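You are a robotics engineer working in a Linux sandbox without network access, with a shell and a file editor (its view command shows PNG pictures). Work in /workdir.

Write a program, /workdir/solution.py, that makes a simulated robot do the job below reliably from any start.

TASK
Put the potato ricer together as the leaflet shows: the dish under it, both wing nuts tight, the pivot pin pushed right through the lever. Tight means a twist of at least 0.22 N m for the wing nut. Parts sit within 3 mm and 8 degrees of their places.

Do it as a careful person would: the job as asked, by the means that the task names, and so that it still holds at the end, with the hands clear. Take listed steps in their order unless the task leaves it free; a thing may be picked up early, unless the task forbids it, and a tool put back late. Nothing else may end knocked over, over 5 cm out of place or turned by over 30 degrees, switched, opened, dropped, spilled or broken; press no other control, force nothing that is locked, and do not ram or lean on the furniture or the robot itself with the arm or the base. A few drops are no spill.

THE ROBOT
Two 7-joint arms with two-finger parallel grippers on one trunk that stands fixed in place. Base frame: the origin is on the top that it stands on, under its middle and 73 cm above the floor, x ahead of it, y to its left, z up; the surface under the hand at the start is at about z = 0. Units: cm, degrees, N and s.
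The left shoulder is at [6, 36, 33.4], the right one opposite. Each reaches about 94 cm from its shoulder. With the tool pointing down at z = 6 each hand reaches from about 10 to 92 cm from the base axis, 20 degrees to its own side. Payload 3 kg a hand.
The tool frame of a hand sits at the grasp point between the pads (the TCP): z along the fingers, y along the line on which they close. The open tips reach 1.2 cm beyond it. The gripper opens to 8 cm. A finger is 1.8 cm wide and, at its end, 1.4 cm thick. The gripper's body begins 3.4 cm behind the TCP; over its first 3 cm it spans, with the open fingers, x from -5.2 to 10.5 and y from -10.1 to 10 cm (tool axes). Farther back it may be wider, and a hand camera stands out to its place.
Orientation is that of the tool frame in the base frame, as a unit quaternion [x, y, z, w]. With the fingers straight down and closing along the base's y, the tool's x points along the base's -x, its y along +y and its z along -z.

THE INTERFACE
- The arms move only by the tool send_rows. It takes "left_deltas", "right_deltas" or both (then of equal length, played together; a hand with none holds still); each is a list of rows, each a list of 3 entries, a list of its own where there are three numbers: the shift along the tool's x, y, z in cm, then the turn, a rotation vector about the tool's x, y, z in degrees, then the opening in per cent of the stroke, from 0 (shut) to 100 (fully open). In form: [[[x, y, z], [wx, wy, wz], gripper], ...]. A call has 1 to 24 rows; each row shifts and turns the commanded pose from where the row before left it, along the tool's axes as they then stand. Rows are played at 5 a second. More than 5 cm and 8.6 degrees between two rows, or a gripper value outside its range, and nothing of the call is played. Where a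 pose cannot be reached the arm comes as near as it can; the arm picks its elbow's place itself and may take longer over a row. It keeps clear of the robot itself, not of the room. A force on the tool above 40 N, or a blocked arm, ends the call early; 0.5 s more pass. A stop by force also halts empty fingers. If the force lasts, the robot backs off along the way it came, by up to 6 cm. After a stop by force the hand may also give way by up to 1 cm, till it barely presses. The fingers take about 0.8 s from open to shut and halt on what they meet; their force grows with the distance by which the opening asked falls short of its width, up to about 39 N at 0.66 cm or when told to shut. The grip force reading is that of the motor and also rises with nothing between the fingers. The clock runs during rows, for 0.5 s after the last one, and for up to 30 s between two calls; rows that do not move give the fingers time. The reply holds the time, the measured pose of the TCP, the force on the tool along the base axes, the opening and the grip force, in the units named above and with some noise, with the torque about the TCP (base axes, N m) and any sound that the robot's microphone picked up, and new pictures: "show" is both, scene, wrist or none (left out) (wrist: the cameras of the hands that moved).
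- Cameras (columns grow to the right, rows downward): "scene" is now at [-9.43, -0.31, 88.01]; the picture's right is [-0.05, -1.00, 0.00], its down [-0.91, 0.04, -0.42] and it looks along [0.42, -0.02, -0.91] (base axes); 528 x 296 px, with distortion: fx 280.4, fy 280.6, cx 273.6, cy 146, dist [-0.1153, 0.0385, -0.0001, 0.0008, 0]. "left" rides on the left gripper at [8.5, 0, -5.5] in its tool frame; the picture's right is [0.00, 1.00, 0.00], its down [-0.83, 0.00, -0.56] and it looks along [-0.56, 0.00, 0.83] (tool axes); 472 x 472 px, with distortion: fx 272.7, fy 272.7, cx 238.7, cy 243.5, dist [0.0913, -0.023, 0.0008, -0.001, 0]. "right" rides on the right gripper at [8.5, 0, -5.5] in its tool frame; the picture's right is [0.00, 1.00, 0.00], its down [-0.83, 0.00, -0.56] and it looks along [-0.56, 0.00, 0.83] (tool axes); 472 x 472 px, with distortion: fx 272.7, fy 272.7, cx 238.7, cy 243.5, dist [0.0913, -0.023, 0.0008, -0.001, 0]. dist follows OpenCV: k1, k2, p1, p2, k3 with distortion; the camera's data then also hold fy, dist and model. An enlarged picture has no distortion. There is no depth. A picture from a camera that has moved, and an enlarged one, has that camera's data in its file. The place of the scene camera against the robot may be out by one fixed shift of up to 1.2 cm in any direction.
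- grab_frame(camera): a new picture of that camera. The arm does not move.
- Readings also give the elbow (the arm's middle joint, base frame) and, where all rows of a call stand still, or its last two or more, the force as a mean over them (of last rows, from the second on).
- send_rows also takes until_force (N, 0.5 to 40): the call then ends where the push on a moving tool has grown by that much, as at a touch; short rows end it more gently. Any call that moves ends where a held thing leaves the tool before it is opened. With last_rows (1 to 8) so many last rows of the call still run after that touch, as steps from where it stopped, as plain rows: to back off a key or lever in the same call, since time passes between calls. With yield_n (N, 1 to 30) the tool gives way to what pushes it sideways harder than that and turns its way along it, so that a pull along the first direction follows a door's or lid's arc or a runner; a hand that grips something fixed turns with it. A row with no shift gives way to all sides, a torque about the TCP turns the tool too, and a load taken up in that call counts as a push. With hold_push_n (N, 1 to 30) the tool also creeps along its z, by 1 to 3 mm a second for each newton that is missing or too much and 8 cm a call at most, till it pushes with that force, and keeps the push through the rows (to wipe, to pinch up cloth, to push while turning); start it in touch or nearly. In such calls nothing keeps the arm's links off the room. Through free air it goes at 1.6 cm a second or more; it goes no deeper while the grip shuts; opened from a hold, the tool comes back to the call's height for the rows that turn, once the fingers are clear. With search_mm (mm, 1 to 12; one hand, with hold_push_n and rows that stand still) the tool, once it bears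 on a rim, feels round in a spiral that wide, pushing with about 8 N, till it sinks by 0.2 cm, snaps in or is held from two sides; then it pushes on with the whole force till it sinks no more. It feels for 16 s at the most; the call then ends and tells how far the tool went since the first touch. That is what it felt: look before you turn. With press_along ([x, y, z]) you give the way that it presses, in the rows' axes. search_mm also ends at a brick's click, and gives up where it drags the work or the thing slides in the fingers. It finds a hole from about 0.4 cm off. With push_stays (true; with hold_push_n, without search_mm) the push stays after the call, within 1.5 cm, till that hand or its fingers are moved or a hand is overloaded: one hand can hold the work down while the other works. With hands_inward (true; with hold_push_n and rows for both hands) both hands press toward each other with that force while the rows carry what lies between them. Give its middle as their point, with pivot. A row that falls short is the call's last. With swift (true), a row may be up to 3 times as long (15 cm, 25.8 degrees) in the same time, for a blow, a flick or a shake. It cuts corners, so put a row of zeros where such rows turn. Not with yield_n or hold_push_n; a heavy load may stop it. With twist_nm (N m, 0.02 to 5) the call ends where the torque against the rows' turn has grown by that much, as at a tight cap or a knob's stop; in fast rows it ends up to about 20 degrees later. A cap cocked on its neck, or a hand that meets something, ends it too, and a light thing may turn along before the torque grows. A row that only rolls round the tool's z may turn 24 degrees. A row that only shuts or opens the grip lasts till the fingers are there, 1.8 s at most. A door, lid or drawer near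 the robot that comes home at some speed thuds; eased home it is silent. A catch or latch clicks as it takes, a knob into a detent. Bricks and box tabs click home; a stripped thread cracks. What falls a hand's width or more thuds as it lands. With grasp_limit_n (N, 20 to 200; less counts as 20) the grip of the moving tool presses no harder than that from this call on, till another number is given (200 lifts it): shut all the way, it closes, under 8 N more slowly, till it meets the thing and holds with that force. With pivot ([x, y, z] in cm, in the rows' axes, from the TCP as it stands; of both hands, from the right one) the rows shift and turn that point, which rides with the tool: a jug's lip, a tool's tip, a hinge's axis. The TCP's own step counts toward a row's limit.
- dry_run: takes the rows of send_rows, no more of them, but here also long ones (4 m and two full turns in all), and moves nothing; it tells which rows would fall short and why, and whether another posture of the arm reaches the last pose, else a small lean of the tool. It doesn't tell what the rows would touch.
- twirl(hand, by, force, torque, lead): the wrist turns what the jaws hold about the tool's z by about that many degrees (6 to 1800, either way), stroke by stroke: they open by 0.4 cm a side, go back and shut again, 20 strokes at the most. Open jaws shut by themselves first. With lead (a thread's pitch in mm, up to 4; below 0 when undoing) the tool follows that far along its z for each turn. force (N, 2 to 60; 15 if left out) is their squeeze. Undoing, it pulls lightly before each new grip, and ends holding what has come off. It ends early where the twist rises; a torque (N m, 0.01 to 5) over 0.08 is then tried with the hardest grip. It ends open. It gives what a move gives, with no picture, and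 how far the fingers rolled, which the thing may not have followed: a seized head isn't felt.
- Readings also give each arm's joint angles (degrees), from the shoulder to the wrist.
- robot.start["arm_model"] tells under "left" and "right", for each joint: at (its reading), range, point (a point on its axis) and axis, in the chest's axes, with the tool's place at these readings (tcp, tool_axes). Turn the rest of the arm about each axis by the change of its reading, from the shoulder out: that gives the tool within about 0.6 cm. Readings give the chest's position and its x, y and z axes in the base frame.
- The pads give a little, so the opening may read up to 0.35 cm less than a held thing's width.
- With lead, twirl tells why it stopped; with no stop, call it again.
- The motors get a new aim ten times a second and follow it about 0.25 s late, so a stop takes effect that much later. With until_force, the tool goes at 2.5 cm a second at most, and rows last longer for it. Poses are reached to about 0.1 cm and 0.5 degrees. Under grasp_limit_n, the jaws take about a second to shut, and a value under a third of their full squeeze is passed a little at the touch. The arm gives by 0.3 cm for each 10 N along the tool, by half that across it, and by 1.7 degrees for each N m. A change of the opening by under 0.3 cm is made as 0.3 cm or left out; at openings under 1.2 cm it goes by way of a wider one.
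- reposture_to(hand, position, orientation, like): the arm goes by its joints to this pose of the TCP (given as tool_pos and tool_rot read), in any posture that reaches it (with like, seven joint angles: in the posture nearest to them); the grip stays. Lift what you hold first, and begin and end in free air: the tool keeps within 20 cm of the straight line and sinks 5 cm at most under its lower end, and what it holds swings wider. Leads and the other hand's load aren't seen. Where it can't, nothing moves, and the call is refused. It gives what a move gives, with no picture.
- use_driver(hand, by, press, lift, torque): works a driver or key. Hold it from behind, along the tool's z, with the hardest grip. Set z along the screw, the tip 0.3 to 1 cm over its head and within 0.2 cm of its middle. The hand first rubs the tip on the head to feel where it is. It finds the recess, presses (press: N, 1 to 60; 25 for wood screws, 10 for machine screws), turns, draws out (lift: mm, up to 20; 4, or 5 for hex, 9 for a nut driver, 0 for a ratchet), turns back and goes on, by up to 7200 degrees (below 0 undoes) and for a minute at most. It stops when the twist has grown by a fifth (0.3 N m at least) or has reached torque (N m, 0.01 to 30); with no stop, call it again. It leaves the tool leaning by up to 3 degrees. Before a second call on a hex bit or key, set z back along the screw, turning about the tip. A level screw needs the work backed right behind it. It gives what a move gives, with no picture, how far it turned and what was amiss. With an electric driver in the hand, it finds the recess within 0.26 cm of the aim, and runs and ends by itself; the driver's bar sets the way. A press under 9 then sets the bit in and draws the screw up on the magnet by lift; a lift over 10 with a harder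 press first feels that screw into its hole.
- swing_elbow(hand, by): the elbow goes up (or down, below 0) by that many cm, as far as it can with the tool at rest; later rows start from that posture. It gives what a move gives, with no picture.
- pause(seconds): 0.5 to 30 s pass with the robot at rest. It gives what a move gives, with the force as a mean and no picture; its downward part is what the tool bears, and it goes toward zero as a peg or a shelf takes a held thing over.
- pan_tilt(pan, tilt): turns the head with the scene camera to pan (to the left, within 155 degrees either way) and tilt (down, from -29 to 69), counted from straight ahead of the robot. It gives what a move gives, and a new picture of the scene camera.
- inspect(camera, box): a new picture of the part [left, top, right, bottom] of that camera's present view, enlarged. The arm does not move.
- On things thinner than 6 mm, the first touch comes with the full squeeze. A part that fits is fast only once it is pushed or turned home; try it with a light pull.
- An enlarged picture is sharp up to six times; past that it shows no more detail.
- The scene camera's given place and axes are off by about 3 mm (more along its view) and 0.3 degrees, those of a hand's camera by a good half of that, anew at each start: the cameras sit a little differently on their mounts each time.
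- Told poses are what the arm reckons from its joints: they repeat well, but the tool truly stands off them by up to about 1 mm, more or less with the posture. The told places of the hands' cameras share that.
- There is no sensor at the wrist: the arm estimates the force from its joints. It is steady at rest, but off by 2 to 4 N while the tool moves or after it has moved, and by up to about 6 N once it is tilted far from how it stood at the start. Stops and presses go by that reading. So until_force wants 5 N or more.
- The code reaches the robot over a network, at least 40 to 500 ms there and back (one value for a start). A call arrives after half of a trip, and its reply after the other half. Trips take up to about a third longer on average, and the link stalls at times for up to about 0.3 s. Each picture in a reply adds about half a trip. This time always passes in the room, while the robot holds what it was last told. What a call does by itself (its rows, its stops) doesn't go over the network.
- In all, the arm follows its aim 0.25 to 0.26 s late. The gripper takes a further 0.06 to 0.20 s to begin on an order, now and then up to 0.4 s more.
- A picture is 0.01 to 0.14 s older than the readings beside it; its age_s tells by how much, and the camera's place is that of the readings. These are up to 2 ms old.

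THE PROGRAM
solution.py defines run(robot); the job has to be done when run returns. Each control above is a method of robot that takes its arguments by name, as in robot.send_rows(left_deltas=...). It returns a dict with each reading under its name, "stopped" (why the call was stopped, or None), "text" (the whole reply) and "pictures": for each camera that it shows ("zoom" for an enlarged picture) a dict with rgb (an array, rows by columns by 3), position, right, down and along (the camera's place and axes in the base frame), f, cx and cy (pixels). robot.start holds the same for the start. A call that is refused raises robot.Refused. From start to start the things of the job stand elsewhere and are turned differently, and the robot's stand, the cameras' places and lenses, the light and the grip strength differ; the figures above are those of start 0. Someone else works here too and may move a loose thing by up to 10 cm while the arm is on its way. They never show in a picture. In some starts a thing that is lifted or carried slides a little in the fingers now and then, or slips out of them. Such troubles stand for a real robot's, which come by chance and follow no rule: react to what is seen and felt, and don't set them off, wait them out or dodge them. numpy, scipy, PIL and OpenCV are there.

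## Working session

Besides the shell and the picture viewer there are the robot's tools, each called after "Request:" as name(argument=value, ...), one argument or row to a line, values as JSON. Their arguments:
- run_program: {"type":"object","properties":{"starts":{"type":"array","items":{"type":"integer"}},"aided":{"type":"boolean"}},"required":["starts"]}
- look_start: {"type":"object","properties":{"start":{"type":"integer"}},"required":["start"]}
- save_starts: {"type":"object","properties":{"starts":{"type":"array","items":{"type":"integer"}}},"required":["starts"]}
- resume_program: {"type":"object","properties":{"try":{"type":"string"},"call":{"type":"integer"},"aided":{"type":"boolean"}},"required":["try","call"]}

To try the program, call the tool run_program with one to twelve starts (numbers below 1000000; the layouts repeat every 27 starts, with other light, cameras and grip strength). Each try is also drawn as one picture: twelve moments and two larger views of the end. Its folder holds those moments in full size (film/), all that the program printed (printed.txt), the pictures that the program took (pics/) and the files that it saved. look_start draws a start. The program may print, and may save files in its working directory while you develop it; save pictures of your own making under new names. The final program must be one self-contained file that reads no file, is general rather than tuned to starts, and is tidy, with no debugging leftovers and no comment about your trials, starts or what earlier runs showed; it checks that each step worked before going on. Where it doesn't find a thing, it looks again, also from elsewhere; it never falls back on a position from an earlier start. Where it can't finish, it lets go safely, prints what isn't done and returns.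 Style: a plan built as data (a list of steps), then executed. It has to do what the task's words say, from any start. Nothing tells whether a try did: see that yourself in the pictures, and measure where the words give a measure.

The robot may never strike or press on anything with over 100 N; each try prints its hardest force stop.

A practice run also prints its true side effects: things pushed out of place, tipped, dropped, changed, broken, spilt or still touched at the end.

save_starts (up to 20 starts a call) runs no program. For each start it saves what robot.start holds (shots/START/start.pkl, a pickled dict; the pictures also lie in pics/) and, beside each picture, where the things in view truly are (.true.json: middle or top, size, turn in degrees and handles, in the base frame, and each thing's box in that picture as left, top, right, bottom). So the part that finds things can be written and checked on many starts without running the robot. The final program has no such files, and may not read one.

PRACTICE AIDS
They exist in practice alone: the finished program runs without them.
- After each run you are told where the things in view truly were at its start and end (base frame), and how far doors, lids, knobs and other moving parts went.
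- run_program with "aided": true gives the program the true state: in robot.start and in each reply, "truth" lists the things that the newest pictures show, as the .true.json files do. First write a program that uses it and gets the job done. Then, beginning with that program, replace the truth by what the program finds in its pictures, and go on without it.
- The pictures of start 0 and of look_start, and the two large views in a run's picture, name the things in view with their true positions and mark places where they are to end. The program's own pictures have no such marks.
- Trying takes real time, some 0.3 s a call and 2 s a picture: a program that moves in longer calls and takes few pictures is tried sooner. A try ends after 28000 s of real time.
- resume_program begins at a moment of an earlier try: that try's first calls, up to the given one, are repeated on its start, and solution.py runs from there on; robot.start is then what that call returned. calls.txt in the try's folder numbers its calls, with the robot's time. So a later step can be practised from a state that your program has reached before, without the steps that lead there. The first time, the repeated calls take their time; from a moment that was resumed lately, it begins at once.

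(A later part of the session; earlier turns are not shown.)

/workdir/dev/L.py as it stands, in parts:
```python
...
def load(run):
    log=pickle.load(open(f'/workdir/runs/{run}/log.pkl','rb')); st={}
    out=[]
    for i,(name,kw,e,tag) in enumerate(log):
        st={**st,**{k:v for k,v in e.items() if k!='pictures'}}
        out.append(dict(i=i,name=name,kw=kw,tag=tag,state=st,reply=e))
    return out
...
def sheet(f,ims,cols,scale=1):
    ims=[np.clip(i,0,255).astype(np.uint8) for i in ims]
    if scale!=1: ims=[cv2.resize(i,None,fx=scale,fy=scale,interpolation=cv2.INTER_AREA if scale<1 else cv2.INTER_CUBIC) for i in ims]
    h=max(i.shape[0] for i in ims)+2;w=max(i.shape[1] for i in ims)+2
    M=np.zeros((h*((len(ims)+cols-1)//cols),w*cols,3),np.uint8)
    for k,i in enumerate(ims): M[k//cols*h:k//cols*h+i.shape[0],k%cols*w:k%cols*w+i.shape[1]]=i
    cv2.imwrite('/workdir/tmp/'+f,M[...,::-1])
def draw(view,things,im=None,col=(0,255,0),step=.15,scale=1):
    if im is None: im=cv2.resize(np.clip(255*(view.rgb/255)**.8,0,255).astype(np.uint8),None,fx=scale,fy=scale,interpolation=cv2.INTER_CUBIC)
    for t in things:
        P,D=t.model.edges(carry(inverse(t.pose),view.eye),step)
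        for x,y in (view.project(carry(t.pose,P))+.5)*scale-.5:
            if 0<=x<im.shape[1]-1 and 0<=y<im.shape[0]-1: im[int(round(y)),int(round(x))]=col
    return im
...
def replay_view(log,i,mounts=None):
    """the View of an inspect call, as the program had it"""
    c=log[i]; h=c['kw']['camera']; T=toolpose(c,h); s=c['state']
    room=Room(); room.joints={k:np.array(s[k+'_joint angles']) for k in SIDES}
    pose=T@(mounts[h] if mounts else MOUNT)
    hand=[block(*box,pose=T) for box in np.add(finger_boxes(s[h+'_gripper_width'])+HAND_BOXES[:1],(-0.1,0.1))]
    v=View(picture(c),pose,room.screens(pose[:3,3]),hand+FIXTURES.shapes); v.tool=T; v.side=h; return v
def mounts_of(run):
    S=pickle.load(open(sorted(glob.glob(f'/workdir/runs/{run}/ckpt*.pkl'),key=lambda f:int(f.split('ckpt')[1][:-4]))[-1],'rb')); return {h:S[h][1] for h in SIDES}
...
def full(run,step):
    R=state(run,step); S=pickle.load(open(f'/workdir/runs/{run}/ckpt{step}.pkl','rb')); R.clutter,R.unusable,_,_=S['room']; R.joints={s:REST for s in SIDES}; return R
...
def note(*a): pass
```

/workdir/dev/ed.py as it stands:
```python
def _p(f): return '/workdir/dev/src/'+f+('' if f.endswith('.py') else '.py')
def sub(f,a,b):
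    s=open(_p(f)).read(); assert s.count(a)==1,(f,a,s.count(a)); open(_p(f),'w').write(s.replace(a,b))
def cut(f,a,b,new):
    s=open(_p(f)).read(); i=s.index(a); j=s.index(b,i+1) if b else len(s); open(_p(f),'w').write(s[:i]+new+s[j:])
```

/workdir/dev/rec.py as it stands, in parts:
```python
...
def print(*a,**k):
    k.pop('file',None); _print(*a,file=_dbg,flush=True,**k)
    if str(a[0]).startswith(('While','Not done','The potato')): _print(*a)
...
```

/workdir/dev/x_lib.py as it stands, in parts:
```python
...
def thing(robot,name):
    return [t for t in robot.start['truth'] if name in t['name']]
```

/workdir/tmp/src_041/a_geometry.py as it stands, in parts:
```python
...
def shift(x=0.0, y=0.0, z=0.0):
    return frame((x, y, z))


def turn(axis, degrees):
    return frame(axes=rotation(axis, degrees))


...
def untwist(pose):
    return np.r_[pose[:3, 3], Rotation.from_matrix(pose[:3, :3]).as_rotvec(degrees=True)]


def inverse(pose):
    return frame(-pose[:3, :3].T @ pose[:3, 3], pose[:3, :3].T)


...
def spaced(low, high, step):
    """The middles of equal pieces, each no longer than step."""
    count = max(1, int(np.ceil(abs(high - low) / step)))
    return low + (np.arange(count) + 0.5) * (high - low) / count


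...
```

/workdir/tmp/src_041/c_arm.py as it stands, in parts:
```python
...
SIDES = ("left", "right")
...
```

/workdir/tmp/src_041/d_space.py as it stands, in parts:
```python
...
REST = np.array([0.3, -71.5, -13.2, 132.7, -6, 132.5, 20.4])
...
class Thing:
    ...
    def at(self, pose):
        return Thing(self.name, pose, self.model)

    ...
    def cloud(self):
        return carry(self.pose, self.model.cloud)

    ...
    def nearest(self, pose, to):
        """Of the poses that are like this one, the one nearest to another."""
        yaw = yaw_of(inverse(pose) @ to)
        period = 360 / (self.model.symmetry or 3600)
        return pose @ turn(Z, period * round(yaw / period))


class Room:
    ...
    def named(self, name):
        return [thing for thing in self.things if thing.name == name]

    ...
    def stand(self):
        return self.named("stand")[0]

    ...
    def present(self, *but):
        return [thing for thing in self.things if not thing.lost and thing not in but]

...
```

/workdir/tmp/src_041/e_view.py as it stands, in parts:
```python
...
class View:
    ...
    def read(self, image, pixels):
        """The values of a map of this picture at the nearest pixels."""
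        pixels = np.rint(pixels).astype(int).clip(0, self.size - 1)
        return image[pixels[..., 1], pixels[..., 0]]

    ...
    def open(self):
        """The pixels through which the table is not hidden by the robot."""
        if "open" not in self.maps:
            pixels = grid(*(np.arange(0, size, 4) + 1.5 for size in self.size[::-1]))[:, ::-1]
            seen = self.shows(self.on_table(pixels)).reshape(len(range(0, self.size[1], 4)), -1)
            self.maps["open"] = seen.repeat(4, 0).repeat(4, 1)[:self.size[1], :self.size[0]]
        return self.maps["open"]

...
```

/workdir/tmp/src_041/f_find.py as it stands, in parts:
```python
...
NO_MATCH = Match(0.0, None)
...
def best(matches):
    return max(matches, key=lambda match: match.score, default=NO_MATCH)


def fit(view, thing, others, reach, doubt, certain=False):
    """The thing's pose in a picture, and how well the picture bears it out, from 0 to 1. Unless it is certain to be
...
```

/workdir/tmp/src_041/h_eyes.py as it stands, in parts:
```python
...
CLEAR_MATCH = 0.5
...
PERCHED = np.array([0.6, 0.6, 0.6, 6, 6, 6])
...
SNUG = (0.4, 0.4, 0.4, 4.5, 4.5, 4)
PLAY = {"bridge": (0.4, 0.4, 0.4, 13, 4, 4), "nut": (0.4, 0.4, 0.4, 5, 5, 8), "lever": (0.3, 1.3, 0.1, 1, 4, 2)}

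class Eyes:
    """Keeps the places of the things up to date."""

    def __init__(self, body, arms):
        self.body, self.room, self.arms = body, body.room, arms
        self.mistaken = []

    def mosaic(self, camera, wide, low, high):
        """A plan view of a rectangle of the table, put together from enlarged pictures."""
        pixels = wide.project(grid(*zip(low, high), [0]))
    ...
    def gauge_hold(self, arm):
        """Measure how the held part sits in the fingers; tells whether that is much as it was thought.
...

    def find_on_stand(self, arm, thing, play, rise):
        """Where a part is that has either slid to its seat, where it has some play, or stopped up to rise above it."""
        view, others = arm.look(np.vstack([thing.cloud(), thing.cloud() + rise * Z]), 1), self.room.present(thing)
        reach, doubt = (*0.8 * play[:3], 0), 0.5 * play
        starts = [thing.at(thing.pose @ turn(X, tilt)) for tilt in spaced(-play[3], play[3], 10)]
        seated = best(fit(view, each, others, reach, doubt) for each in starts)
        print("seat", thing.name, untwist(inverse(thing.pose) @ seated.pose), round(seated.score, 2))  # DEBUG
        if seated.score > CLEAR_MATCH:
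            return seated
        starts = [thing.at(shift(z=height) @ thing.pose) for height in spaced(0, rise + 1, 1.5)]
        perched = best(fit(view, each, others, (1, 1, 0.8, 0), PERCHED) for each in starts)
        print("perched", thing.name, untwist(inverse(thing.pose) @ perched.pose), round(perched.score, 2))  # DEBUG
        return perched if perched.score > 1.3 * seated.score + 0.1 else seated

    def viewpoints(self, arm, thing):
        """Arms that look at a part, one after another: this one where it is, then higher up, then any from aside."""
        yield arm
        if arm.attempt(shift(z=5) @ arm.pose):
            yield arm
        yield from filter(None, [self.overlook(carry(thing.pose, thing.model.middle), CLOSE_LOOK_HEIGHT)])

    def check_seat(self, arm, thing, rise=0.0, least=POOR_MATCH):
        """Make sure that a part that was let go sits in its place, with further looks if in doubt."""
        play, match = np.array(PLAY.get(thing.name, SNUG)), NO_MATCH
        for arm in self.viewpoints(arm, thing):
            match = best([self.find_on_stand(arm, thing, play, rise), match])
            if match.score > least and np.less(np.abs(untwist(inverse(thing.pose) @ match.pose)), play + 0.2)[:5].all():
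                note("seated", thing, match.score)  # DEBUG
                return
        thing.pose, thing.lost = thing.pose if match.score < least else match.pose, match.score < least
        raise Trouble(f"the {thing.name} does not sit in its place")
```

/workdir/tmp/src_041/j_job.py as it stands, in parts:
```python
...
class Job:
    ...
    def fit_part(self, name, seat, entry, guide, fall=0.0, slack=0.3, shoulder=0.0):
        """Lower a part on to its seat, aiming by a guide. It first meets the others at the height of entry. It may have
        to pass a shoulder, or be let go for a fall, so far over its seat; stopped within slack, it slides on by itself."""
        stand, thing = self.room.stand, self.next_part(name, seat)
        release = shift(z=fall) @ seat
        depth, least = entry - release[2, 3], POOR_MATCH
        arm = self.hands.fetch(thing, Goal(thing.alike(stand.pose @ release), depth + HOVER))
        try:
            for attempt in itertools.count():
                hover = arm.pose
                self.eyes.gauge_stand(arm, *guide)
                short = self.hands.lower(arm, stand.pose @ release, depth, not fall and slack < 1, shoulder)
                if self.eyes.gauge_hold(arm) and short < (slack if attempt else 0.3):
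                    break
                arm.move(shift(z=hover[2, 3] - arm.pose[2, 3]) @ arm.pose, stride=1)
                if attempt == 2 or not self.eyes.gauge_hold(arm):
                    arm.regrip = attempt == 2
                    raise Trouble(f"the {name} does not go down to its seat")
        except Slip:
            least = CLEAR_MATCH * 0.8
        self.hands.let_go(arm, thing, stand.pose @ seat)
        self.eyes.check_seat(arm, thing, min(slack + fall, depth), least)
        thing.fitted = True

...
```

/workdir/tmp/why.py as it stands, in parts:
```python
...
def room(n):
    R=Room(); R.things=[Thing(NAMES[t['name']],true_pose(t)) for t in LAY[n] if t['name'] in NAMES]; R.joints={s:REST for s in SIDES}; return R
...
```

```bash
cd /workdir && cat dev/src/d_space.py
```

```text
# ---------------------------------------------------------------- room to move

REST = np.array([0.3, -71.5, -13.2, 132.7, -6, 132.5, 20.4])
HAND_MARGIN = 0.35
ARM_MARGIN = 1.5
ROUTE_MARGIN = 3.0
JOINT_MARGIN = 7.0
WALL_BEHIND_LEAFLET = 18.0
CLEAR_HEIGHT = 25.0

Way = namedtuple("Way", "cost side poses posture")


def cheapest(options):
    return min(filter(None, options), key=lambda option: option.cost, default=None)


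class Thing:
    """A part of the kit, and where it was last seen or put."""

    def __init__(self, name, pose, model=None):
        self.name, self.model, self.pose = name, model or MODELS[name], pose
        self.fitted = self.lost = False

    def at(self, pose):
        return Thing(self.name, pose, self.model)

    def attitudes(self):
        return attitudes(self.name, self.model)

    def cloud(self):
        return carry(self.pose, self.model.cloud)

    def lookalikes(self):
        return [self.at(self.pose @ change) for change in LOOKALIKES.get(self.name, []) if tilt_of(self.pose) < 20]

    def alike(self, pose):
        """The poses in which the part is placed just as it is in this one."""
        return [pose @ turn(Z, yaw) for yaw in range(0, 360, 360 // (self.model.symmetry or 18))]

    def nearest(self, pose, to):
        """Of the poses that are like this one, the one nearest to another."""
        yaw = yaw_of(inverse(pose) @ to)
        period = 360 / (self.model.symmetry or 3600)
        return pose @ turn(Z, period * round(yaw / period))


class Room:
    """What is known of the table and of the arms. Caution is the share of the usual margins that the arms keep."""

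    def __init__(self):
        self.things = []
        self.clutter = self.unusable = np.zeros((0, 3))
        self.joints = {}
        self.mishaps = []
        self.refused = {side: [] for side in SIDES}
        self.caution = 1.0

    def named(self, name):
        return [thing for thing in self.things if thing.name == name]

    @property
    def stand(self):
        return self.named("stand")[0]

    @property
    def leaflet(self):
        return self.named("leaflet")[0]

    def put(self, thing, pose):
        """Note where a part is, with all that is fitted to it; what was taken for clutter there was the part itself."""
        if thing.name == "stand":
            pose = thing.nearest(pose, thing.pose)
            for each in self.fitted():
                each.pose = pose @ inverse(thing.pose) @ each.pose
        thing.pose, thing.lost = pose, False
        self.clutter = self.clutter[cKDTree(thing.cloud()[:, :2]).query(self.clutter[:, :2])[0] > 2.2]

    def fitted(self):
        return [thing for thing in self.things if thing.fitted]

    def assembly(self):
        """The stand and all that is fitted to it, as one thing."""
        stand = self.stand
        parts = [each.model.moved(inverse(stand.pose) @ each.pose) for each in self.fitted()]
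        return Thing("stand", stand.pose, joined([stand.model] + parts)) if parts else stand

    def loose(self):
        return [thing for thing in self.things if thing.name in GRIPS and not thing.fitted]

    def present(self, *but):
        return [thing for thing in self.things if not thing.lost and thing not in but]

    def wall_gap(self, points):
        """The wall is taken to stand close behind the leaflet."""
        if not self.named("leaflet"):
            return np.full(points.shape[:-1], np.inf)
        return WALL_BEHIND_LEAFLET - carry(inverse(self.leaflet.pose), points)[..., 1]

    def screens(self, eye):
        """Balls that cover what of the arms may hide something from a camera."""
        balls = np.vstack([np.c_[ball_centres(side, self.joints[side]), BALL_RADII] for side in SIDES])
        return balls[length(balls[:, :3] - eye) > balls[:, 3] + 12]


def other(side):
    return SIDES[1 - SIDES.index(side)]


def ball_gap(centres, radii, others, other_radii):
    return (length(centres[..., :, None, :] - others[..., None, :, :]) - radii[:, None] - other_radii).min((-1, -2))


def corners(boxes):
    return np.array([corner for box in boxes for corner in itertools.product(*box)])


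def tip_height(pose, opening):
    return carry(pose, corners(finger_boxes(opening)))[:, 2].min()


def box_gap(boxes, points):
    """Distance from each point to the nearest of some axis-parallel boxes."""
    boxes = np.array(boxes)
    return length(np.maximum(boxes[..., 0] - points[:, None], points[:, None] - boxes[..., 1]).clip(0)).min(1)


class Space:
    """The room that one arm has while the other one rests, or stays where it is."""

    def __init__(self, room, side, skip=(), other_rests=True):
        self.room, self.side = room, side
        self.points = np.vstack([room.clutter, FIXTURES.cloud] + [thing.cloud() for thing in room.present(*skip)])
        self.tree = cKDTree(self.points)
        joints = REST if other_rests else room.joints[other(side)]
        self.balls = np.vstack([KEEP_OUT, np.c_[ball_centres(other(side), joints), BALL_RADII]])

    def point_gap(self, points):
        """Distance of points from the table, the wall and the things."""
        things = self.tree.query(points, distance_upper_bound=16)[0]
        return np.minimum(things, np.minimum(points[..., 2], self.room.wall_gap(points)))

    def hand_gap(self, pose, opening):
        boxes = HAND_BOXES + finger_boxes(opening)
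        body = carry(pose, corners(HAND_BOXES))
        near = self.points[self.tree.query_ball_point(carry(pose, -6 * Z), 19)]
        robot = box_gap(boxes, carry(inverse(pose), self.balls[:, :3])) - self.balls[:, 3]
        return min(box_gap(boxes, carry(inverse(pose), near)).min(initial=5), robot.min() - 0.5,
                   body[:, 2].min(), self.room.wall_gap(body).min(), 5 if tip_height(pose, opening) > 0 else 0)

    def arm_gap(self, joints, whole=False):
        """Room left in each posture for the arm, or for the whole of arm and hand."""
        centres = ball_centres(self.side, joints)
        free, far = (slice(8, None), slice(15, None)) if whole else (LIMB, FOREARM_BALLS)
        room = (self.point_gap(centres[..., free, :]) - BALL_RADII[free]).min(-1)
        robot = ball_gap(centres[..., free, :], BALL_RADII[free], self.balls[:, :3], self.balls[:, 3])
        own = ball_gap(centres[..., far, :], BALL_RADII[far], centres[..., COLUMN, :], BALL_RADII[COLUMN])
        refused = [np.abs(joints - posture).max(-1) / 10 for posture in self.room.refused[self.side]]
        return np.min([room, robot, own + ARM_MARGIN, *refused], 0)

    def own_hand_gap(self, pose, joints):
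        """Room between the hand and its own arm's column, in each posture."""
        column = carry(inverse(pose), ball_centres(self.side, joints)[:, COLUMN].reshape(-1, 3))
        return (box_gap(HAND_BOXES, column).reshape(len(joints), -1) - BALL_RADII[COLUMN]).min(1)

    def follow(self, poses, opening):
        """The best way to go through tool poses in straight lines, or None."""
        chain, margin, hand, caution = [], np.inf, np.inf, self.room.caution
        for pose in poses[::-1]:
            hand = min(hand, self.hand_gap(pose, opening))
            if hand < caution * HAND_MARGIN:
                return None
        for pose in poses:
            found = postures(self.side, pose)
            found = found[joint_margin(found) > caution * JOINT_MARGIN]
            if not len(found):
                return None
            if chain:
                jumps = length(chain[-1][:, None] - found)
                found = found[jumps.argmin(1)]
                size, angle = apart(poses[len(chain) - 1], pose)
                margin = np.where(jumps.min(1) < 20 + 5 * size + 1.5 * angle, margin, 0)
            chain.append(found)
            margin = np.minimum(margin, joint_margin(found))
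        elbow = link_frames(chain[0])[0][2][:, 2]
        cost = (np.clip(30 - margin, 0, None) ** 2 / 25 + np.clip(52 - elbow, 0, None) / 2
                + np.abs(chain[0][:, [0, 2, 4]]).sum(1) / 30 + 4 * np.clip(1.5 - hand, 0, None) ** 2)
        cost += np.abs(chain[0] - self.room.joints[self.side]).max(1) / 30 + self.bad_luck(poses[-1])
        order = [index for index in np.argsort(cost) if margin[index] > caution * JOINT_MARGIN]
        keep = order[:8] + order[8::1 + int(len(order) * caution ** 2 / 16)]
        if not keep:
            return None
        gap = np.min([np.minimum(self.arm_gap(found[keep]), self.own_hand_gap(pose, found[keep]))
                      for pose, found in zip(poses, chain)], 0)
        cost = np.where(gap > caution * ARM_MARGIN, cost[keep] + np.clip(6 - gap, 0, None) ** 2 / 2, np.inf)
        return Way(cost.min(), self.side, poses, chain[0][keep[cost.argmin()]]) if np.isfinite(cost.min()) else None

    def bad_luck(self, pose):
        """An extra cost for a pose like one in which this hand has failed before."""
        return 20 * sum(side == self.side and np.less(apart(pose, failed), (3.5, 25)).all()
                        for side, failed in self.room.mishaps)

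    def from_above(self, ends, hover, opening):
        """The best way down to one of some tool poses, by way of a pose that much higher; or None."""
        ways = []
        for end in ends:
            poses = [shift(z=hover) @ end, end]
            way = self.follow(poses, opening)
            if way:
                higher = shift(z=max(hover + 3, CLEAR_HEIGHT - end[2, 3])) @ end
                ways += [way._replace(cost=way.cost + 5), self.follow([higher] + poses, opening)]
        return cheapest(ways)

    def sweep_gap(self, joints, load):
        """Room left in each posture for the arm, the hand and the points of what it holds; a low hand has less."""
        origins, axes = link_frames(joints)
        gaps = [self.arm_gap(joints, whole=True), ROUTE_MARGIN + (origins[-1][:, 2] - CLEAR_HEIGHT + 3) / 4]
        if len(load):
            held = (origins[-1][:, None] + load * MIRROR[self.side] @ np.swapaxes(axes[-1], 1, 2)) * MIRROR[self.side]
            column, none = ball_centres(self.side, joints)[:, COLUMN], np.zeros(len(load))
            gaps += [self.point_gap(held).min(1), ball_gap(held, none, column, BALL_RADII[COLUMN]),
                     ball_gap(held, none, self.balls[:, :3], self.balls[:, 3])]
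        return np.min(gaps, 0)

    def leg_is_clear(self, start, end, load, gaining=False):
        """Whether the joints can go straight from start to end, the tool staying near its own straight line.
        A tight spot may only be left, or come to unless the leg has to gain room."""
        travel = np.abs(end - start).max()
        share = np.linspace(0, 1, 3 + int(travel / 4))
        joints = start + share[:, None] * (end - start)
        tool = link_frames(joints)[0][-1]
        straying = length(tool - tool[0] - share[:, None] * (tool[-1] - tool[0])).max()
        if straying > 16 or tool[:, 2].min() < min(tool[0, 2], tool[-1, 2]) - (0.6 if len(load) else 3.5):
            return False
        gap = self.sweep_gap(joints, load)
        wanted = np.minimum(gap[0] + share * travel / 15, np.inf if gaining else gap[-1] + (1 - share) * travel / 15)
        return bool((gap >= np.minimum(ROUTE_MARGIN, wanted - 0.3)).all())

    def waypoints(self, start, end):
        """Postures to try on the way between two others: first likely ones, then any."""
        found = [REST]
        for share, rise, pull in itertools.product((0, 0.5, 1), (10, 20), (0, 0.6)):
            joints = start + share * (end - start)
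            pose = tool_pose(self.side, joints)
            out = (pose[:3, 3] - SHOULDER * MIRROR[self.side]) * (1, 1, 0)
            options = postures(self.side, frame(unit(out) * (45 - length(out)) * pull + rise * Z) @ pose)
            found += sorted(options, key=lambda each: length(each - joints))[:1]
        chance = np.random.default_rng(len(self.room.mishaps))
        found += [chance.normal(middle, 30) for _ in range(250) for middle in (start, end, REST)]
        return [start] + [joints.clip(JOINT_LOW + JOINT_MARGIN, JOINT_HIGH - JOINT_MARGIN) for joints in found]

    def grow(self, tree, target, load):
        """Extend the nearest of some paths toward a posture, as far as there is room: the new path."""
        path = tree[length(np.array([each[-1] for each in tree]) - target).argmin()]
        for joints in np.linspace(path[-1], target, 2 + int(np.abs(target - path[-1]).max() / 20))[1:]:
            if not self.leg_is_clear(path[-1], joints, load, gaining=True):
                break
            path = path + [joints]
            tree.append(path)
        return path

    def route(self, start, end, load):
        """The postures by way of which the arm gets from start to end."""
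        if self.leg_is_clear(start, end, load):
            return [end]
        trees = [[start]], [[end]]
        for target, (first, second) in itertools.product(self.waypoints(start, end), (trees[::-1], trees)):
            there = self.grow(first, target, load)
            back = self.grow(second, there[-1], load)
            if np.allclose(there[-1], back[-1]):
                path, route = (there + back[-2::-1])[::1 if first is trees[0] else -1], []
                while len(path) > 1:
                    reachable = (index for index in range(len(path) - 1, 1, -1)
                                 if self.leg_is_clear(path[0], path[index], load))
                    path = path[next(reachable, 1):]
                    route.append(path[0])
                return route
        raise NoRoom(f"no free way for the {self.side} arm")
```

```bash
cd /workdir && cat dev/L.py && cat tmp/w7.py && cat dev/rec.py
```

```text
"""offline helpers: loads the sources into this namespace"""
import glob,pickle,sys,time,os
for _f in sorted(glob.glob('/workdir/dev/src/*.py')): exec(compile(open(_f).read(),_f,'exec'))
np.set_printoptions(precision=2, suppress=True, linewidth=200)
_r=open('/workdir/dev/rec.py').read(); exec(_r[_r.index('NAMES='):_r.index('class Rec')])
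def load(run):
    log=pickle.load(open(f'/workdir/runs/{run}/log.pkl','rb')); st={}
    out=[]
    for i,(name,kw,e,tag) in enumerate(log):
        st={**st,**{k:v for k,v in e.items() if k!='pictures'}}
        out.append(dict(i=i,name=name,kw=kw,tag=tag,state=st,reply=e))
    return out
def picture(c,cam=None):
    ps=c['reply']['pictures']; p=dict(ps[cam] if cam else list(ps.values())[0]); p['rgb']=cv2.imdecode(p['rgb'],1); return p
def toolpose(c,h): return frame(c['state'][h+'_tool_pos'],Rotation.from_quat(c['state'][h+'_tool_rot']).as_matrix())
def truth(log):
    T={}
    for c in log:
        for t in c['reply'].get('truth') or []: T[(t['name'],round(t['centre'][0]/2),round(t['centre'][1]/2))]=t
    return [Thing(NAMES[t['name']],true_pose(t)) for t in T.values() if t['name'] in NAMES]
def sheet(f,ims,cols,scale=1):
    ims=[np.clip(i,0,255).astype(np.uint8) for i in ims]
    if scale!=1: ims=[cv2.resize(i,None,fx=scale,fy=scale,interpolation=cv2.INTER_AREA if scale<1 else cv2.INTER_CUBIC) for i in ims]
    h=max(i.shape[0] for i in ims)+2;w=max(i.shape[1] for i in ims)+2
    M=np.zeros((h*((len(ims)+cols-1)//cols),w*cols,3),np.uint8)
    for k,i in enumerate(ims): M[k//cols*h:k//cols*h+i.shape[0],k%cols*w:k%cols*w+i.shape[1]]=i
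    cv2.imwrite('/workdir/tmp/'+f,M[...,::-1])
def draw(view,things,im=None,col=(0,255,0),step=.15,scale=1):
    if im is None: im=cv2.resize(np.clip(255*(view.rgb/255)**.8,0,255).astype(np.uint8),None,fx=scale,fy=scale,interpolation=cv2.INTER_CUBIC)
    for t in things:
        P,D=t.model.edges(carry(inverse(t.pose),view.eye),step)
        for x,y in (view.project(carry(t.pose,P))+.5)*scale-.5:
            if 0<=x<im.shape[1]-1 and 0<=y<im.shape[0]-1: im[int(round(y)),int(round(x))]=col
    return im
def closeups(runs,name):
    out=[]
    for run in runs:
        log=load(run); T=truth(log)
        for c in log:
            if c['tag']==name and c['name']=='inspect':
                v=View(picture(c)); h=c['kw']['camera']; v.tool=toolpose(c,h); v.side=h; v.run=run
                t=min([t for t in T if t.name==name],key=lambda t:length(t.pose[:2,3]-v.tool[:2,3]))
                v.hand=[block(*b,pose=v.tool) for b in finger_boxes(8)]
                out.append((v,Thing(name,t.pose.copy()),[o for o in T if o is not t]))
    return out
def quickfit(v,t,others,reach=.5,doubt=(1,1,.1,.1,.1,5)):
    P0=t.pose; o=Outline(v,t,others); t.pose=o.search(P0,(reach,reach,0,2 if t.model.symmetry else 0))
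    o=Outline(v,t,others); t.pose=o.refine(t.pose,P0,np.array(doubt)); return o,untwist(inverse(P0)@t.pose)
R18=['018_start%d'%n for n in(27,30,31,34,35,38,39,41)]
def rect(v,P,o,a,b,ar,br,s=100,gam=.6,step=.5):
    """ortho picture of plane o+a*i+b*j (part frame P)"""
    A=np.arange(ar[0],ar[1],1/s);B=np.arange(br[1],br[0],-1/s)
    pts=np.array(o,float)+A[None,:,None]*np.array(a)+B[:,None,None]*np.array(b)
    im=(255*(v.sample(v.project(carry(P,pts)))/255).clip(0,1)**gam).astype(np.uint8).copy(); ov=im.copy()
    for x in np.arange(np.ceil(ar[0]/step)*step,ar[1],step):
        c=int(round((x-ar[0])*s)); cv2.line(ov,(c,0),(c,len(B)),(0,255,255),1); cv2.putText(im,'%g'%x,(c+2,12),0,.4,(0,0,255),1);cv2.putText(ov,'%g'%x,(c+2,12),0,.4,(0,0,255),1)
    for y in np.arange(np.ceil(br[0]/step)*step,br[1],step):
        c=int(round((br[1]-y)*s)); cv2.line(ov,(0,c),(len(A),c),(0,255,255),1); cv2.putText(im,'%g'%y,(2,c-2),0,.4,(0,0,255),1);cv2.putText(ov,'%g'%y,(2,c-2),0,.4,(0,0,255),1)
    return cv2.addWeighted(im,.7,ov,.3,0)
def shot(run,i,name):
    log=load(run); T=truth(log); v=View(picture(log[i])); 
    ts=[t for t in T if t.name==name]; t=min(ts,key=lambda t:length(v.project(t.pose[:3,3])-236)); return v,t
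def mosaic(run,tag='scene',side=None):
    log=load(run); cs=[c for c in log if c['tag']==tag and c['name']=='inspect' and (side is None or c['kw']['camera']==side)]
    room=Room(); room.joints={s:np.array(cs[0]['state'][s+'_joint angles']) for s in SIDES}
    B=room.robot_balls()[np.r_[0:14,len(MAST):len(MAST)+2*len(BALL_RADII)]]
    e=View(picture(cs[0])).eye; B=B[length(B[:,:3]-e)>B[:,3]+14]
    hand=[] if side is None else [block(*b,pose=toolpose(cs[0],side)) for b in finger_boxes(8)]
    tiles=[View(picture(c),balls=B,hand=hand) for c in cs]
    return tiles,truth(log)
def replay_view(log,i,mounts=None):
    """the View of an inspect call, as the program had it"""
    c=log[i]; h=c['kw']['camera']; T=toolpose(c,h); s=c['state']
    room=Room(); room.joints={k:np.array(s[k+'_joint angles']) for k in SIDES}
    pose=T@(mounts[h] if mounts else MOUNT)
    hand=[block(*box,pose=T) for box in np.add(finger_boxes(s[h+'_gripper_width'])+HAND_BOXES[:1],(-0.1,0.1))]
    v=View(picture(c),pose,room.screens(pose[:3,3]),hand+FIXTURES.shapes); v.tool=T; v.side=h; return v
def mounts_of(run):
    S=pickle.load(open(sorted(glob.glob(f'/workdir/runs/{run}/ckpt*.pkl'),key=lambda f:int(f.split('ckpt')[1][:-4]))[-1],'rb')); return {h:S[h][1] for h in SIDES}
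def true_things(log,i):
    return [Thing(NAMES[t['name']],true_pose(t)) for t in log[i]['reply'].get('truth') or [] if t['name'] in NAMES]
def state(run,step):
    S=pickle.load(open(f'/workdir/runs/{run}/ckpt{step}.pkl','rb')); R=Room()
    R.things=[Thing(n,p) for n,p,_,_ in S['things']]
    for t,(_,_,f,l) in zip(R.things,S['things']): t.fitted,t.lost=f,l
    return R
def step_of(run,i):
    s=0
    for l in open(f'/workdir/runs/{run}/dbg.txt'):
        if l.startswith('==') and int(l.split('#')[1].split()[0])<i: s=int(l.split()[1])
    return s
def full(run,step):
    R=state(run,step); S=pickle.load(open(f'/workdir/runs/{run}/ckpt{step}.pkl','rb')); R.clutter,R.unusable,_,_=S['room']; R.joints={s:REST for s in SIDES}; return R
def why(R,thing):
    rows=[]
    for side in SIDES:
        S=Space(R,side,[thing])
        for g in grasps(thing.name):
            for end,_ in stances(thing,g):
                hg=min(S.hand_gap(p,g.opening) for p in(end,shift(z=6)@end)); Q=postures(side,end)
                if not len(Q): continue
                jm=joint_margin(Q); ag=S.arm_gap(Q); og=S.own_hand_gap(end,Q)
                sc=np.minimum(np.minimum(ag,og)-ARM_MARGIN,(jm-JOINT_MARGIN)/3); k=sc.argmax()
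                rows.append((min(sc[k],hg-HAND_MARGIN),side,g.cost,hg,jm[k],ag[k],og[k],end[:3,3],Q[k].round()))
    for r in sorted(rows,key=lambda r:-r[0])[:5]: print('%.1f %s cost %.0f hand %.1f joint %.0f arm %.1f own %.1f'%r[:7],*r[7:])
def mark(): return ""
def note(*a): pass
exec(open('/workdir/dev/L.py').read())
ims=[]
for a in sys.argv[2:]:
    run,i,*names=a.split(':'); i=int(i); log=load(run); v=replay_view(log,i,mounts_of(run))
    ims.append(draw(v,[t for t in true_things(log,i) if t.name in names]))
sheet('a.png',ims,int(sys.argv[1]))

# ==== DEV ONLY ====
import pickle, time as _time, traceback
_dbg=open('dbg.txt','w'); _print=print
def print(*a,**k):
    k.pop('file',None); _print(*a,file=_dbg,flush=True,**k)
    if str(a[0]).startswith(('While','Not done','The potato')): _print(*a)
np.set_printoptions(precision=2, suppress=True, linewidth=200)
NAMES={'ricer stand':'stand','mash dish':'dish','spacer tube':'spacer','ricer cradle':'cradle','ricing sieve':'sieve','ricer barrel':'barrel','ricer plunger':'plunger','ricer bridge':'bridge','ricer lever':'lever','pivot pin':'pin','wing nut':'nut','ricer leaflet':'leaflet'}
def true_pose(t):
    n=NAMES[t['name']]; c=t['centre']; P=flat(c[0],c[1],t['yaw'],t['foot_top_z'][0])
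    return P@{'bridge':shift(0,-0.35),'pin':shift(0.1),'leaflet':turn(Z,0)@shift(0,-9.65)}.get(n,np.eye(4))
class Rec:
    def __init__(s,robot):
        s.tag=''; s.r=robot; s.start={**({k:v for k,v in pickle.load(open('/workdir/runs/%s/ckpt%d.pkl'%RESUME,'rb'))['readings'].items()} if RESUME else {}),'pictures':{},**robot.start}; s.Refused=robot.Refused; s.log=[]; s.truth=[]; s.add('start',{},robot.start); s.tag=''
    def add(s,name,kw,r):
        e={k:v for k,v in r.items() if k!='pictures'}
        e['pictures']={c:{k:(cv2.imencode('.png',v)[1] if k=='rgb' else v) for k,v in p.items()} for c,p in (r.get('pictures') or {}).items()}
        s.log.append((name,kw,e,getattr(s,'tag','')))
        for t in r.get('truth') or []:
            if t['name'] not in NAMES: continue
            same=[u for u in s.truth if u['name']==t['name']]
            if t['name'] in('spacer tube','wing nut'):
                same.sort(key=lambda u:length(np.subtract(u['centre'],t['centre'])))
                if len(same)<2 and same and length(np.subtract(same[0]['centre'],t['centre']))>1: same=[]
            if same: s.truth.remove(same[0])
            s.truth.append(t)
    def __getattr__(s,name):
        def f(**kw):
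            try: r=getattr(s.r,name)(**kw)
            except s.Refused as e:
                s.log.append((name,kw,{'refused':str(e)},s.tag)); print('   #%d REFUSED'%(len(s.log)-1),name,e); raise
            s.add(name,kw,r)
            odd=[l for l in r.get('text','').split('\n') if not l.startswith(('left_','right_','chest','head pan','time','right joints','left joints','stops so far','taken','stopped in')) and l.strip() and 'of its own' not in l]
            if r.get('stopped') or odd: print('   #%d'%(len(s.log)-1),name,(r.get('stopped') or '')[:90],'|'.join(odd)[:200])
            return r
        return f
    def save(s): pickle.dump(s.log,open('log.pkl','wb'))
REC=[]
def mark(): return '#%d cpu %.0f'%(len(REC[0].log)-1,_time.process_time()) if REC else ''
def note(label,thing,score):
    ts=[t for e in (REC[0].log[-1][2],) for t in e.get('truth') or [] if NAMES.get(t['name'])==thing.name] if REC else []
    if not ts: print('  ',label,thing.name,'%.2f'%score,thing.pose[:3,3],round(yaw_of(thing.pose),1),'tilt %.1f'%tilt_of(thing.pose),mark()); return
    t=min(ts,key=lambda t:length(np.subtract(t['centre'],thing.pose[:3,3]))); P=true_pose(t); sy=thing.model.symmetry
    print('  ',label,thing.name,'%.2f'%score,'err',(thing.pose-P)[:3,3],'yaw %.1f'%((yaw_of(thing.pose)-yaw_of(P)+180/sy)%(360/sy)-180/sy) if sy else '','tilt %.1f/%s'%(tilt_of(thing.pose),t['tilt']),mark())
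RESUME=None; STOP_AT=99
def checkpoint(job,index,step):
    """saves the state before each step; with RESUME=(run, step) skips to it"""
    if index>=STOP_AT: return True
    if RESUME and index<=RESUME[1]:
        if index<RESUME[1]: return True
        S=pickle.load(open('/workdir/runs/%s/ckpt%d.pkl'%RESUME,'rb')); R=job.room
        R.things=[Thing(n,p) for n,p,_,_ in S['things']]
        for t,(_,_,f,l) in zip(R.things,S['things']): t.fitted,t.lost=f,l
        R.clutter,R.unusable,R.mishaps,job.eyes.mistaken=S['room']; job.body.lenses=S['lenses']
        for h,a in job.arms.items(): a.opening,a.mount,a.way_out=S[h]
        job.body.note({**S['readings'],**{k:v for k,v in job.body.readings.items() if k!='pictures'}})
    print('==',index,step.title,job.body.readings['time'],mark())
    if REC:
        R=job.room; S=dict(things=[(t.name,t.pose,t.fitted,t.lost) for t in R.things],room=(R.clutter,R.unusable,R.mishaps,job.eyes.mistaken),lenses=job.body.lenses,readings={k:v for k,v in job.body.readings.items() if k!='pictures'})
        for h,a in job.arms.items(): S[h]=(a.opening,a.mount,a.way_out)
        pickle.dump(S,open('ckpt%d.pkl'%index,'wb'))
work=run
def run(robot):
    rec=Rec(robot); REC[:]=[rec]
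    try: work(rec)
    except Exception: print(traceback.format_exc()); _print(traceback.format_exc()[-300:])
    rec.save()
def sync(rec,room):
    room.things=[Thing(NAMES[t['name']],true_pose(t)) for t in rec.truth]
```

```bash
cd /workdir && grep -n "== 10" -A45 runs/041_start75/dbg.txt | cut -c1-200
```

```text
197:== 10 put the bridge on the posts 604.7 #308 cpu 182
198-plan bridge None inf None
199-plan bridge right 62.7 25.0
200-plan bridge None inf None
201-plan bridge None inf None
202-plan bridge None inf None
203-plan bridge None inf None
204-plan bridge None inf None
205-plan bridge right 77.6 25.0
206-   located bridge 0.78 err [ 0.16 -0.04  0.  ] yaw -0.2 tilt 0.0/0 #313 cpu 186
207-plan bridge None inf None
208-plan bridge None inf None
209-plan bridge right 99.1 22.0
210-   located bridge 0.77 err [ 0.18 -0.06  0.  ] yaw -0.3 tilt 0.0/0 #319 cpu 188
211-there bridge [-0.03 -0.01 -0.01 -0.08  0.52 -0.05] 0.73 #322 cpu 188
212-grip bridge 2.59 22.1
213-hold bridge [-0.02 -0.02 -0.    0.2   0.06  0.69] 0.72
214-   held bridge 0.72 err [ 0.11 -0.16  0.05] yaw 0.7 tilt 0.8/0 #325 cpu 189
215-   #327 REFUSED reposture_to it found no way there; nothing moved
216-   #330 REFUSED reposture_to it found no way there; nothing moved
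217-   #337 send_rows stopped in row 9 (right hand): the force on the tool changed by as much as was asked; the  
218-lower bridge 0.06 [-0.08  0.07  0.06] [0.6, -0.2, -2.4] #337 cpu 196
219-aside bridge [ 32. -20.] 0
220-plan bridge left 14.5 2.0
221-   located bridge 0.79 err [ 0.05 -0.    0.  ] yaw -0.1 tilt 0.0/0 #347 cpu 198
222-there bridge [ 0.   -0.05  0.09  0.88  0.14  0.03] 0.72 #350 cpu 198
223-grip bridge 2.38 21.9
224-hold bridge [ 0.04 -0.    0.1  -0.32 -0.8   0.  ] 0.72
225-   held bridge 0.72 err [ 0.02 -0.05  0.04] yaw 0.1 tilt 1.0/0 #353 cpu 199
226-hold bridge [ 0.   -0.    0.    0.   -0.02 -0.03] 0.74
227-   held bridge 0.74 err [-0.06 -0.03  0.24] yaw -0.4 tilt 0.1/1 #356 cpu 199
228-guide posts [-0.06 -0.34  0.08 -0.    0.01 -0.6 ] 0.58
229-   stand stand 0.58 err [-0.08  0.1   0.  ] yaw -0.2 tilt 0.0/0 #357 cpu 200
230-   #359 send_rows stopped in row 5 (left hand): the force on the tool changed by as much as was asked; the c 
231-lower bridge 2.84 [0.03 0.02 2.84] [-1.0, -0.8, -2.9] #359 cpu 200
232-   #360 send_rows  the left tool went since the first touch: [-0.17, 0.04, -0.32]
233-felt bridge -0.43 [-0.14  0.09 -0.43] [-3.9, -3.3, 4.7] #360 cpu 200
234-hold bridge [ 0.24  0.03 -0.12 -0.19 -7.64  0.96] 0.48
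235-   held bridge 0.48 err [ 0.24 -0.02  0.87] yaw 0.6 tilt 8.3/8 #361 cpu 200
236-   #362 send_rows stopped in row 7 (left hand): the held thing left the tool; the commanded pose is now the  
237-seat bridge [-0.16  0.31  0.28  6.34 -1.14 -0.13] 0.39
238-perched bridge [-0.23 -0.22  1.07 -0.11  0.01 -0.06] 0.41
239-seat bridge [-0.16  0.28  0.13  7.79 -0.76 -0.19] 0.41
240-perched bridge [-0.26 -0.28  1.11  0.36 -0.01 -0.58] 0.45
241-   seated bridge 0.41 err [ 0.32 -0.48  0.1 ] yaw 4.8 tilt 0.0/10 #367 cpu 202
242-== 11 put on the first wing nut 743.9 #367 cpu 202
```

```bash
cd /workdir && grep -n "== 7" -A75 runs/041_start79/dbg.txt | cut -c1-200; cat tmp/t10.py
```

```text
106:== 7 put the sieve in the cradle 337.2 #181 cpu 109
107-plan sieve left 18.8 0.0
108-not located sieve 0.04
109-identify sieve 0.24@38,35/0
110-   located sieve 0.58 err [-0.26 -0.32  0.  ]  tilt 0.0/0 #196 cpu 115
111-plan sieve right 18.1 0.0
112-   located sieve 0.73 err [ 0.   -0.02  0.  ]  tilt 0.0/0 #201 cpu 120
113-there sieve [-0.01 -0.06  0.09  0.42 -0.11  0.01] 0.72 #204 cpu 120
114-grip sieve 0.31 39.6
115-   #206 send_rows stopped in row 9 (right hand): the held thing left the tool; the commanded pose is now the heard: thud
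116-While trying to put the sieve in the cradle: the sieve slipped out of the right hand.
117-identify sieve 0.32@43,52/0
118-   located sieve 0.84 err [-0.1  -0.06  0.  ]  tilt 0.0/180 #220 cpu 123
119-plan sieve left 12.4 0.0
120-   located sieve 0.64 err [-0.02  0.04  0.  ]  tilt 0.0/180 #223 cpu 126
121-   #225 send_rows stopped in row 11 (left hand): the force on the tool changed by as much as was asked; the  
122-While trying to put the sieve in the cradle: the fingers met something on the way to the sieve.
123-plan sieve left 15.2 0.0
124-   located sieve 0.65 err [-0.02 -0.07  0.  ]  tilt 0.0/180 #230 cpu 130
125-   #232 send_rows stopped in row 11 (left hand): the force on the tool changed by as much as was asked; the  
126-While trying to put the sieve in the cradle: the fingers met something on the way to the sieve.
127-plan sieve left 18.5 0.0
128-   located sieve 0.74 err [-0.02 -0.06  0.  ]  tilt 0.0/180 #237 cpu 134
129-   #239 send_rows stopped in row 12 (left hand): the force on the tool changed by as much as was asked; the  
130-While trying to put the sieve in the cradle: the fingers met something on the way to the sieve.
131-plan sieve left 24.3 0.0
132-   located sieve 0.77 err [-0.11 -0.06  0.  ]  tilt 0.0/180 #247 cpu 138
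133-   #249 send_rows stopped in row 11 (left hand): the force on the tool changed by as much as was asked; the  
134-While trying to put the sieve in the cradle: the fingers met something on the way to the sieve.
135-plan sieve left 22.4 0.0
136-   located sieve 0.71 err [0.1  0.03 0.  ]  tilt 0.0/180 #254 cpu 142
137-   #256 send_rows stopped in row 11 (left hand): the force on the tool passed its limit at 40 N (the reading 
138-While trying to put the sieve in the cradle: the fingers met something on the way to the sieve.
139-plan sieve left 22.9 0.0
140-   located sieve 0.63 err [ 0.08 -0.09  0.  ]  tilt 0.0/180 #261 cpu 145
141-   #263 send_rows stopped in row 11 (left hand): the force on the tool changed by as much as was asked; the  
142-While trying to put the sieve in the cradle: the fingers met something on the way to the sieve.
143-plan sieve left 23.0 0.0
144-   located sieve 0.70 err [ 0.08 -0.1   0.  ]  tilt 0.0/180 #268 cpu 149
145-   #270 send_rows stopped in row 11 (left hand): the force on the tool changed by as much as was asked; the  
146-While trying to put the sieve in the cradle: the fingers met something on the way to the sieve.
147-Not done: put the sieve in the cradle; put the barrel in the sieve; put the plunger in the barrel; put the bridge on the posts; put on the first wing nut; tighten the first wing nut; put on the se
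exec(open('/workdir/dev/L.py').read())
import re
MODELS['sieve']=Model(MODELS['sieve'].shapes,[(3.72,shift(z=-0.01))],0)
FL={'sieve':shift(z=1.97)@turn(X,180),'cradle':shift(z=.97)@turn(X,180)}
def evid(v,t):
    o=Outline(v,t); return o.agreement(t.pose,0.8+0.03*o.scale)[0],o.project(t.pose)[2].sum()*max(0.1,5/o.scale)
res={k:[] for k in FL}
for d in sorted(glob.glob('/workdir/runs/0[34]*/dbg.txt'))[int(sys.argv[1])::2]:
    run=d.split('/')[-2]
    if run<'032' or not os.path.exists(d[:-7]+'log.pkl') or not glob.glob(d[:-7]+'ckpt*'): continue
    L=open(d).read().split('\n'); log=None
    for name in FL:
        for i in [int(re.search(r'#(\d+)',l).group(1)) for l in L if l.startswith('   located '+name) and 'err' in l]:
            if log is None: log=load(run); M=mounts_of(run)
            c=[t for t in log[i]['reply']['truth'] if NAMES.get(t['name'])==name][0]
            if c['centre'][2]>2: continue
            v=replay_view(log,i,M); t=Thing(name,flat(*c['centre'][:2],c['yaw']))
            m=fit_resting(v,t,[],1,5); a,n=evid(v,t.at(m.pose)); b,k=evid(v,t.at(m.pose@FL[name]))
            ang=np.degrees(np.arccos(unit(v.eye-t.pose[:3,3])[2]))
            res[name].append('%s%.1f/%.0f'%('*' if c['tilt']>90 else '',(a-.3)*n-(b-.3)*k,ang))
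for k in res: print(k,' '.join(sorted(res[k],key=lambda s:float(s.strip('*').split('/')[0]))))
```

```bash
cd /workdir && cat > tmp/e1.py <<'EOF'
exec(open('/workdir/dev/ed.py').read())
sub('h_eyes.py','''class Eyes:
''','''def play_of(thing):
    return np.array(PLAY.get(thing.name, SNUG))


def sits(thing, seat):
    """Whether a part is at a seat, give or take its play there."""
    error = untwist(inverse(thing.nearest(seat, thing.pose)) @ thing.pose)
    return np.less(np.abs(error), play_of(thing) + 0.2)[:5].all()


class Eyes:
''')
cut('h_eyes.py','    def find_on_stand(','    def viewpoints(','''    def find_on_stand(self, arm, thing, rise):
        """Where a part is that has either slid to its seat, or stopped up to rise above it, or caught on one side."""
        view, others = arm.look(np.vstack([thing.cloud(), thing.cloud() + rise * Z]), 1), self.room.present(thing)
        play = play_of(thing)
        starts = [thing.at(thing.pose @ turn(X, tilt)) for tilt in spaced(-play[3], play[3], 10)]
        seated = best(fit(view, each, others, (*0.8 * play[:3], 0), 0.5 * play) for each in starts)
        print("seat", thing.name, untwist(inverse(thing.pose) @ seated.pose), round(seated.score, 2))  # DEBUG
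        if seated.score > 1.2 * CLEAR_MATCH:
            return seated
        poses = [shift(z=height) @ thing.pose for height in spaced(0, rise + 1, 1.5)]
        poses += [thing.pose @ shift(z=thing.model.radius / 7) @ turn(Y, side * 10) @ turn(X, tilt)
                  for side in (-1, 1) for tilt in (-8, 0, 8)]
        reach = (1, 1, 0.8, 6 * bool(thing.model.symmetry))
        perched = best(fit(view, thing.at(pose), others, reach, PERCHED) for pose in poses)
        print("perched", thing.name, untwist(inverse(thing.pose) @ perched.pose), round(perched.score, 2))  # DEBUG
        return perched if perched.score > 1.2 * seated.score + 0.1 else seated

''')
cut('h_eyes.py','        play, match = np.array(PLAY.get','                note("seated"','''        match = NO_MATCH
        for arm in self.viewpoints(arm, thing):
            match = best([self.find_on_stand(arm, thing, rise), match])
            if match.score > least and sits(thing.at(match.pose), thing.pose):
''')
sub('j_job.py','''                if self.eyes.gauge_hold(arm) and short < (slack if attempt else 0.3):
                    break
''','''                steady = self.eyes.gauge_hold(arm)
                if short < (slack if attempt else 0.3) and (steady or sits(thing, stand.pose @ release)):
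                    break
''')
EOF
python3 tmp/e1.py && cat > tmp/t11.py <<'EOF'
exec(open('/workdir/dev/L.py').read())
run='041_start75'; log=load(run); M=mounts_of(run)
R=full(run,11); R.joints={s:REST for s in SIDES}
b=R.named('bridge')[0]
class A:
    def look(s,*a): return s.v
E=Eyes.__new__(Eyes); E.room=R
ims=[]
for i in range(362,368):
    if log[i]['name']=='inspect':
        a=A(); a.v=replay_view(log,i,M); t0=time.time(); m=E.find_on_stand(a,b,0.3); print(i,m.score,sits(b.at(m.pose),b.pose),time.time()-t0)
        ims.append(draw(a.v,[b.at(m.pose)]))
sheet('a.png',ims,2)
EOF
python3 tmp/t11.py
```

```text
seat bridge [-0.16  0.31  0.28  6.34 -1.14 -0.13] 0.39
perched bridge [ 0.03 -0.5   1.56 -1.69 -8.88 -4.53] 0.7
365 0.6987839244402821 False 19.03559398651123
seat bridge [-0.16  0.28  0.13  7.79 -0.76 -0.19] 0.41
perched bridge [ 0.05 -0.49  1.54 -1.18 -8.96 -4.48] 0.7
367 0.7027759201442535 False 19.379699230194092
```

```bash
cd /workdir && grep -h -B1 "^perched" runs/0[34]*/dbg.txt | grep -v "^--" | paste - - | awk '{print}' | sed 's/\[ */[/g' | awk '{n=split($0,a,"\t"); m=split(a[1],b," "); k=split(a[2],c," "); printf "%s %.2f %.2f | %s\n", b[2], b[m], c[k], a[2]}' | sort | cut -c1-110 | awk '$3>$2+0.04'
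```

```text
bridge 0.41 0.45 | perched bridge [-0.26 -0.28  1.11  0.36 -0.01 -0.58] 0.45
cradle 0.12 0.49 | perched cradle [-0.13  0.1   7.23 -2.75  3.26  0.8 ] 0.49
cradle 0.13 0.55 | perched cradle [-0.06  0.09  7.19 -1.85  3.43  1.18] 0.55
nut 0.11 0.23 | perched nut [0.62 -0.58  1.79  0.3   0.5   0.6 ] 0.23
plunger 0.41 0.54 | perched plunger [-0.26  0.04  5.18  0.2   0.08  0.03] 0.54
spacer 0.00 0.13 | perched spacer [0.55  0.57  8.81 -0.23  4.19 -0.01] 0.13
```

```bash
cd /workdir && python3 - <<'EOF'
exec(open('/workdir/dev/ed.py').read())
sub('h_eyes.py','''        poses += [thing.pose @ shift(z=thing.model.radius / 7) @ turn(Y, side * 10) @ turn(X, tilt)
                  for side in (-1, 1) for tilt in (-8, 0, 8)]
''','''        if thing.name in ("cradle", "bridge"):
            poses += [thing.pose @ shift(z=1.3) @ turn(Y, tilt) for tilt in (-10, 10)]
''')
sub('h_eyes.py','perched.score > 1.2 * seated.score','perched.score > 1.3 * seated.score')
EOF
python3 tmp/t11.py; cat dev/slips.py; ls runs | cut -d_ -f1 | uniq -c | tail -22
```

```text
seat bridge [-0.16  0.31  0.28  6.34 -1.14 -0.13] 0.39
perched bridge [ 0.03 -0.51  1.58 -1.68 -8.9  -4.54] 0.7
365 0.7018054582205996 False 8.229999303817749
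seat bridge [-0.16  0.28  0.13  7.79 -0.76 -0.19] 0.41
perched bridge [ 0.05 -0.49  1.54 -1.18 -8.95 -4.48] 0.71
367 0.7056047737050989 False 8.426856517791748
exec(open('/workdir/dev/L.py').read())
import re
for d in sorted(glob.glob('/workdir/runs/*/dbg.txt')):
    run=d.split('/')[-2]
    if run[:3]<sys.argv[1] or not os.path.exists(d[:-7]+'log.pkl'): continue
    L=open(d).read().split('\n'); ev=[]
    for k,l in enumerate(L):
        m=re.search(r'the (\w+) slipped out',l)
        if m:
            n=[int(x) for ll in L[max(0,k-3):k] for x in re.findall(r'#(\d+)',ll)]
            ev.append((m.group(1),n[-1] if n else 0))
    if not ev: continue
    log=load(run)
    for name,i in ev:
        c=log[i]; h=c['kw'].get('hand') or next((s for s in SIDES if s+'_deltas' in c['kw']),'left'); T=toolpose(c,h)
        after=[t for e in log[i+3:i+14] for t in e['reply'].get('truth') or [] if NAMES.get(t['name'])==name]
        seen={(tuple(t['centre']),t['tilt']) for t in after}
        print(run,name,'#%d'%i,c['name'][:4],'tool',T[:3,3].round(0),sorted(seen,key=lambda s:length(np.subtract(s[0],T[:3,3])[:2]))[:2])
      2 020
      4 021
      2 022
     10 023
      2 024
      2 025
      1 026
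      1 027
      1 028
      1 029
      1 030
      6 031
      8 032
      1 033
      1 034
      8 035
      1 036
      1 037
      8 038
      1 039
      1 040
      9 041
```

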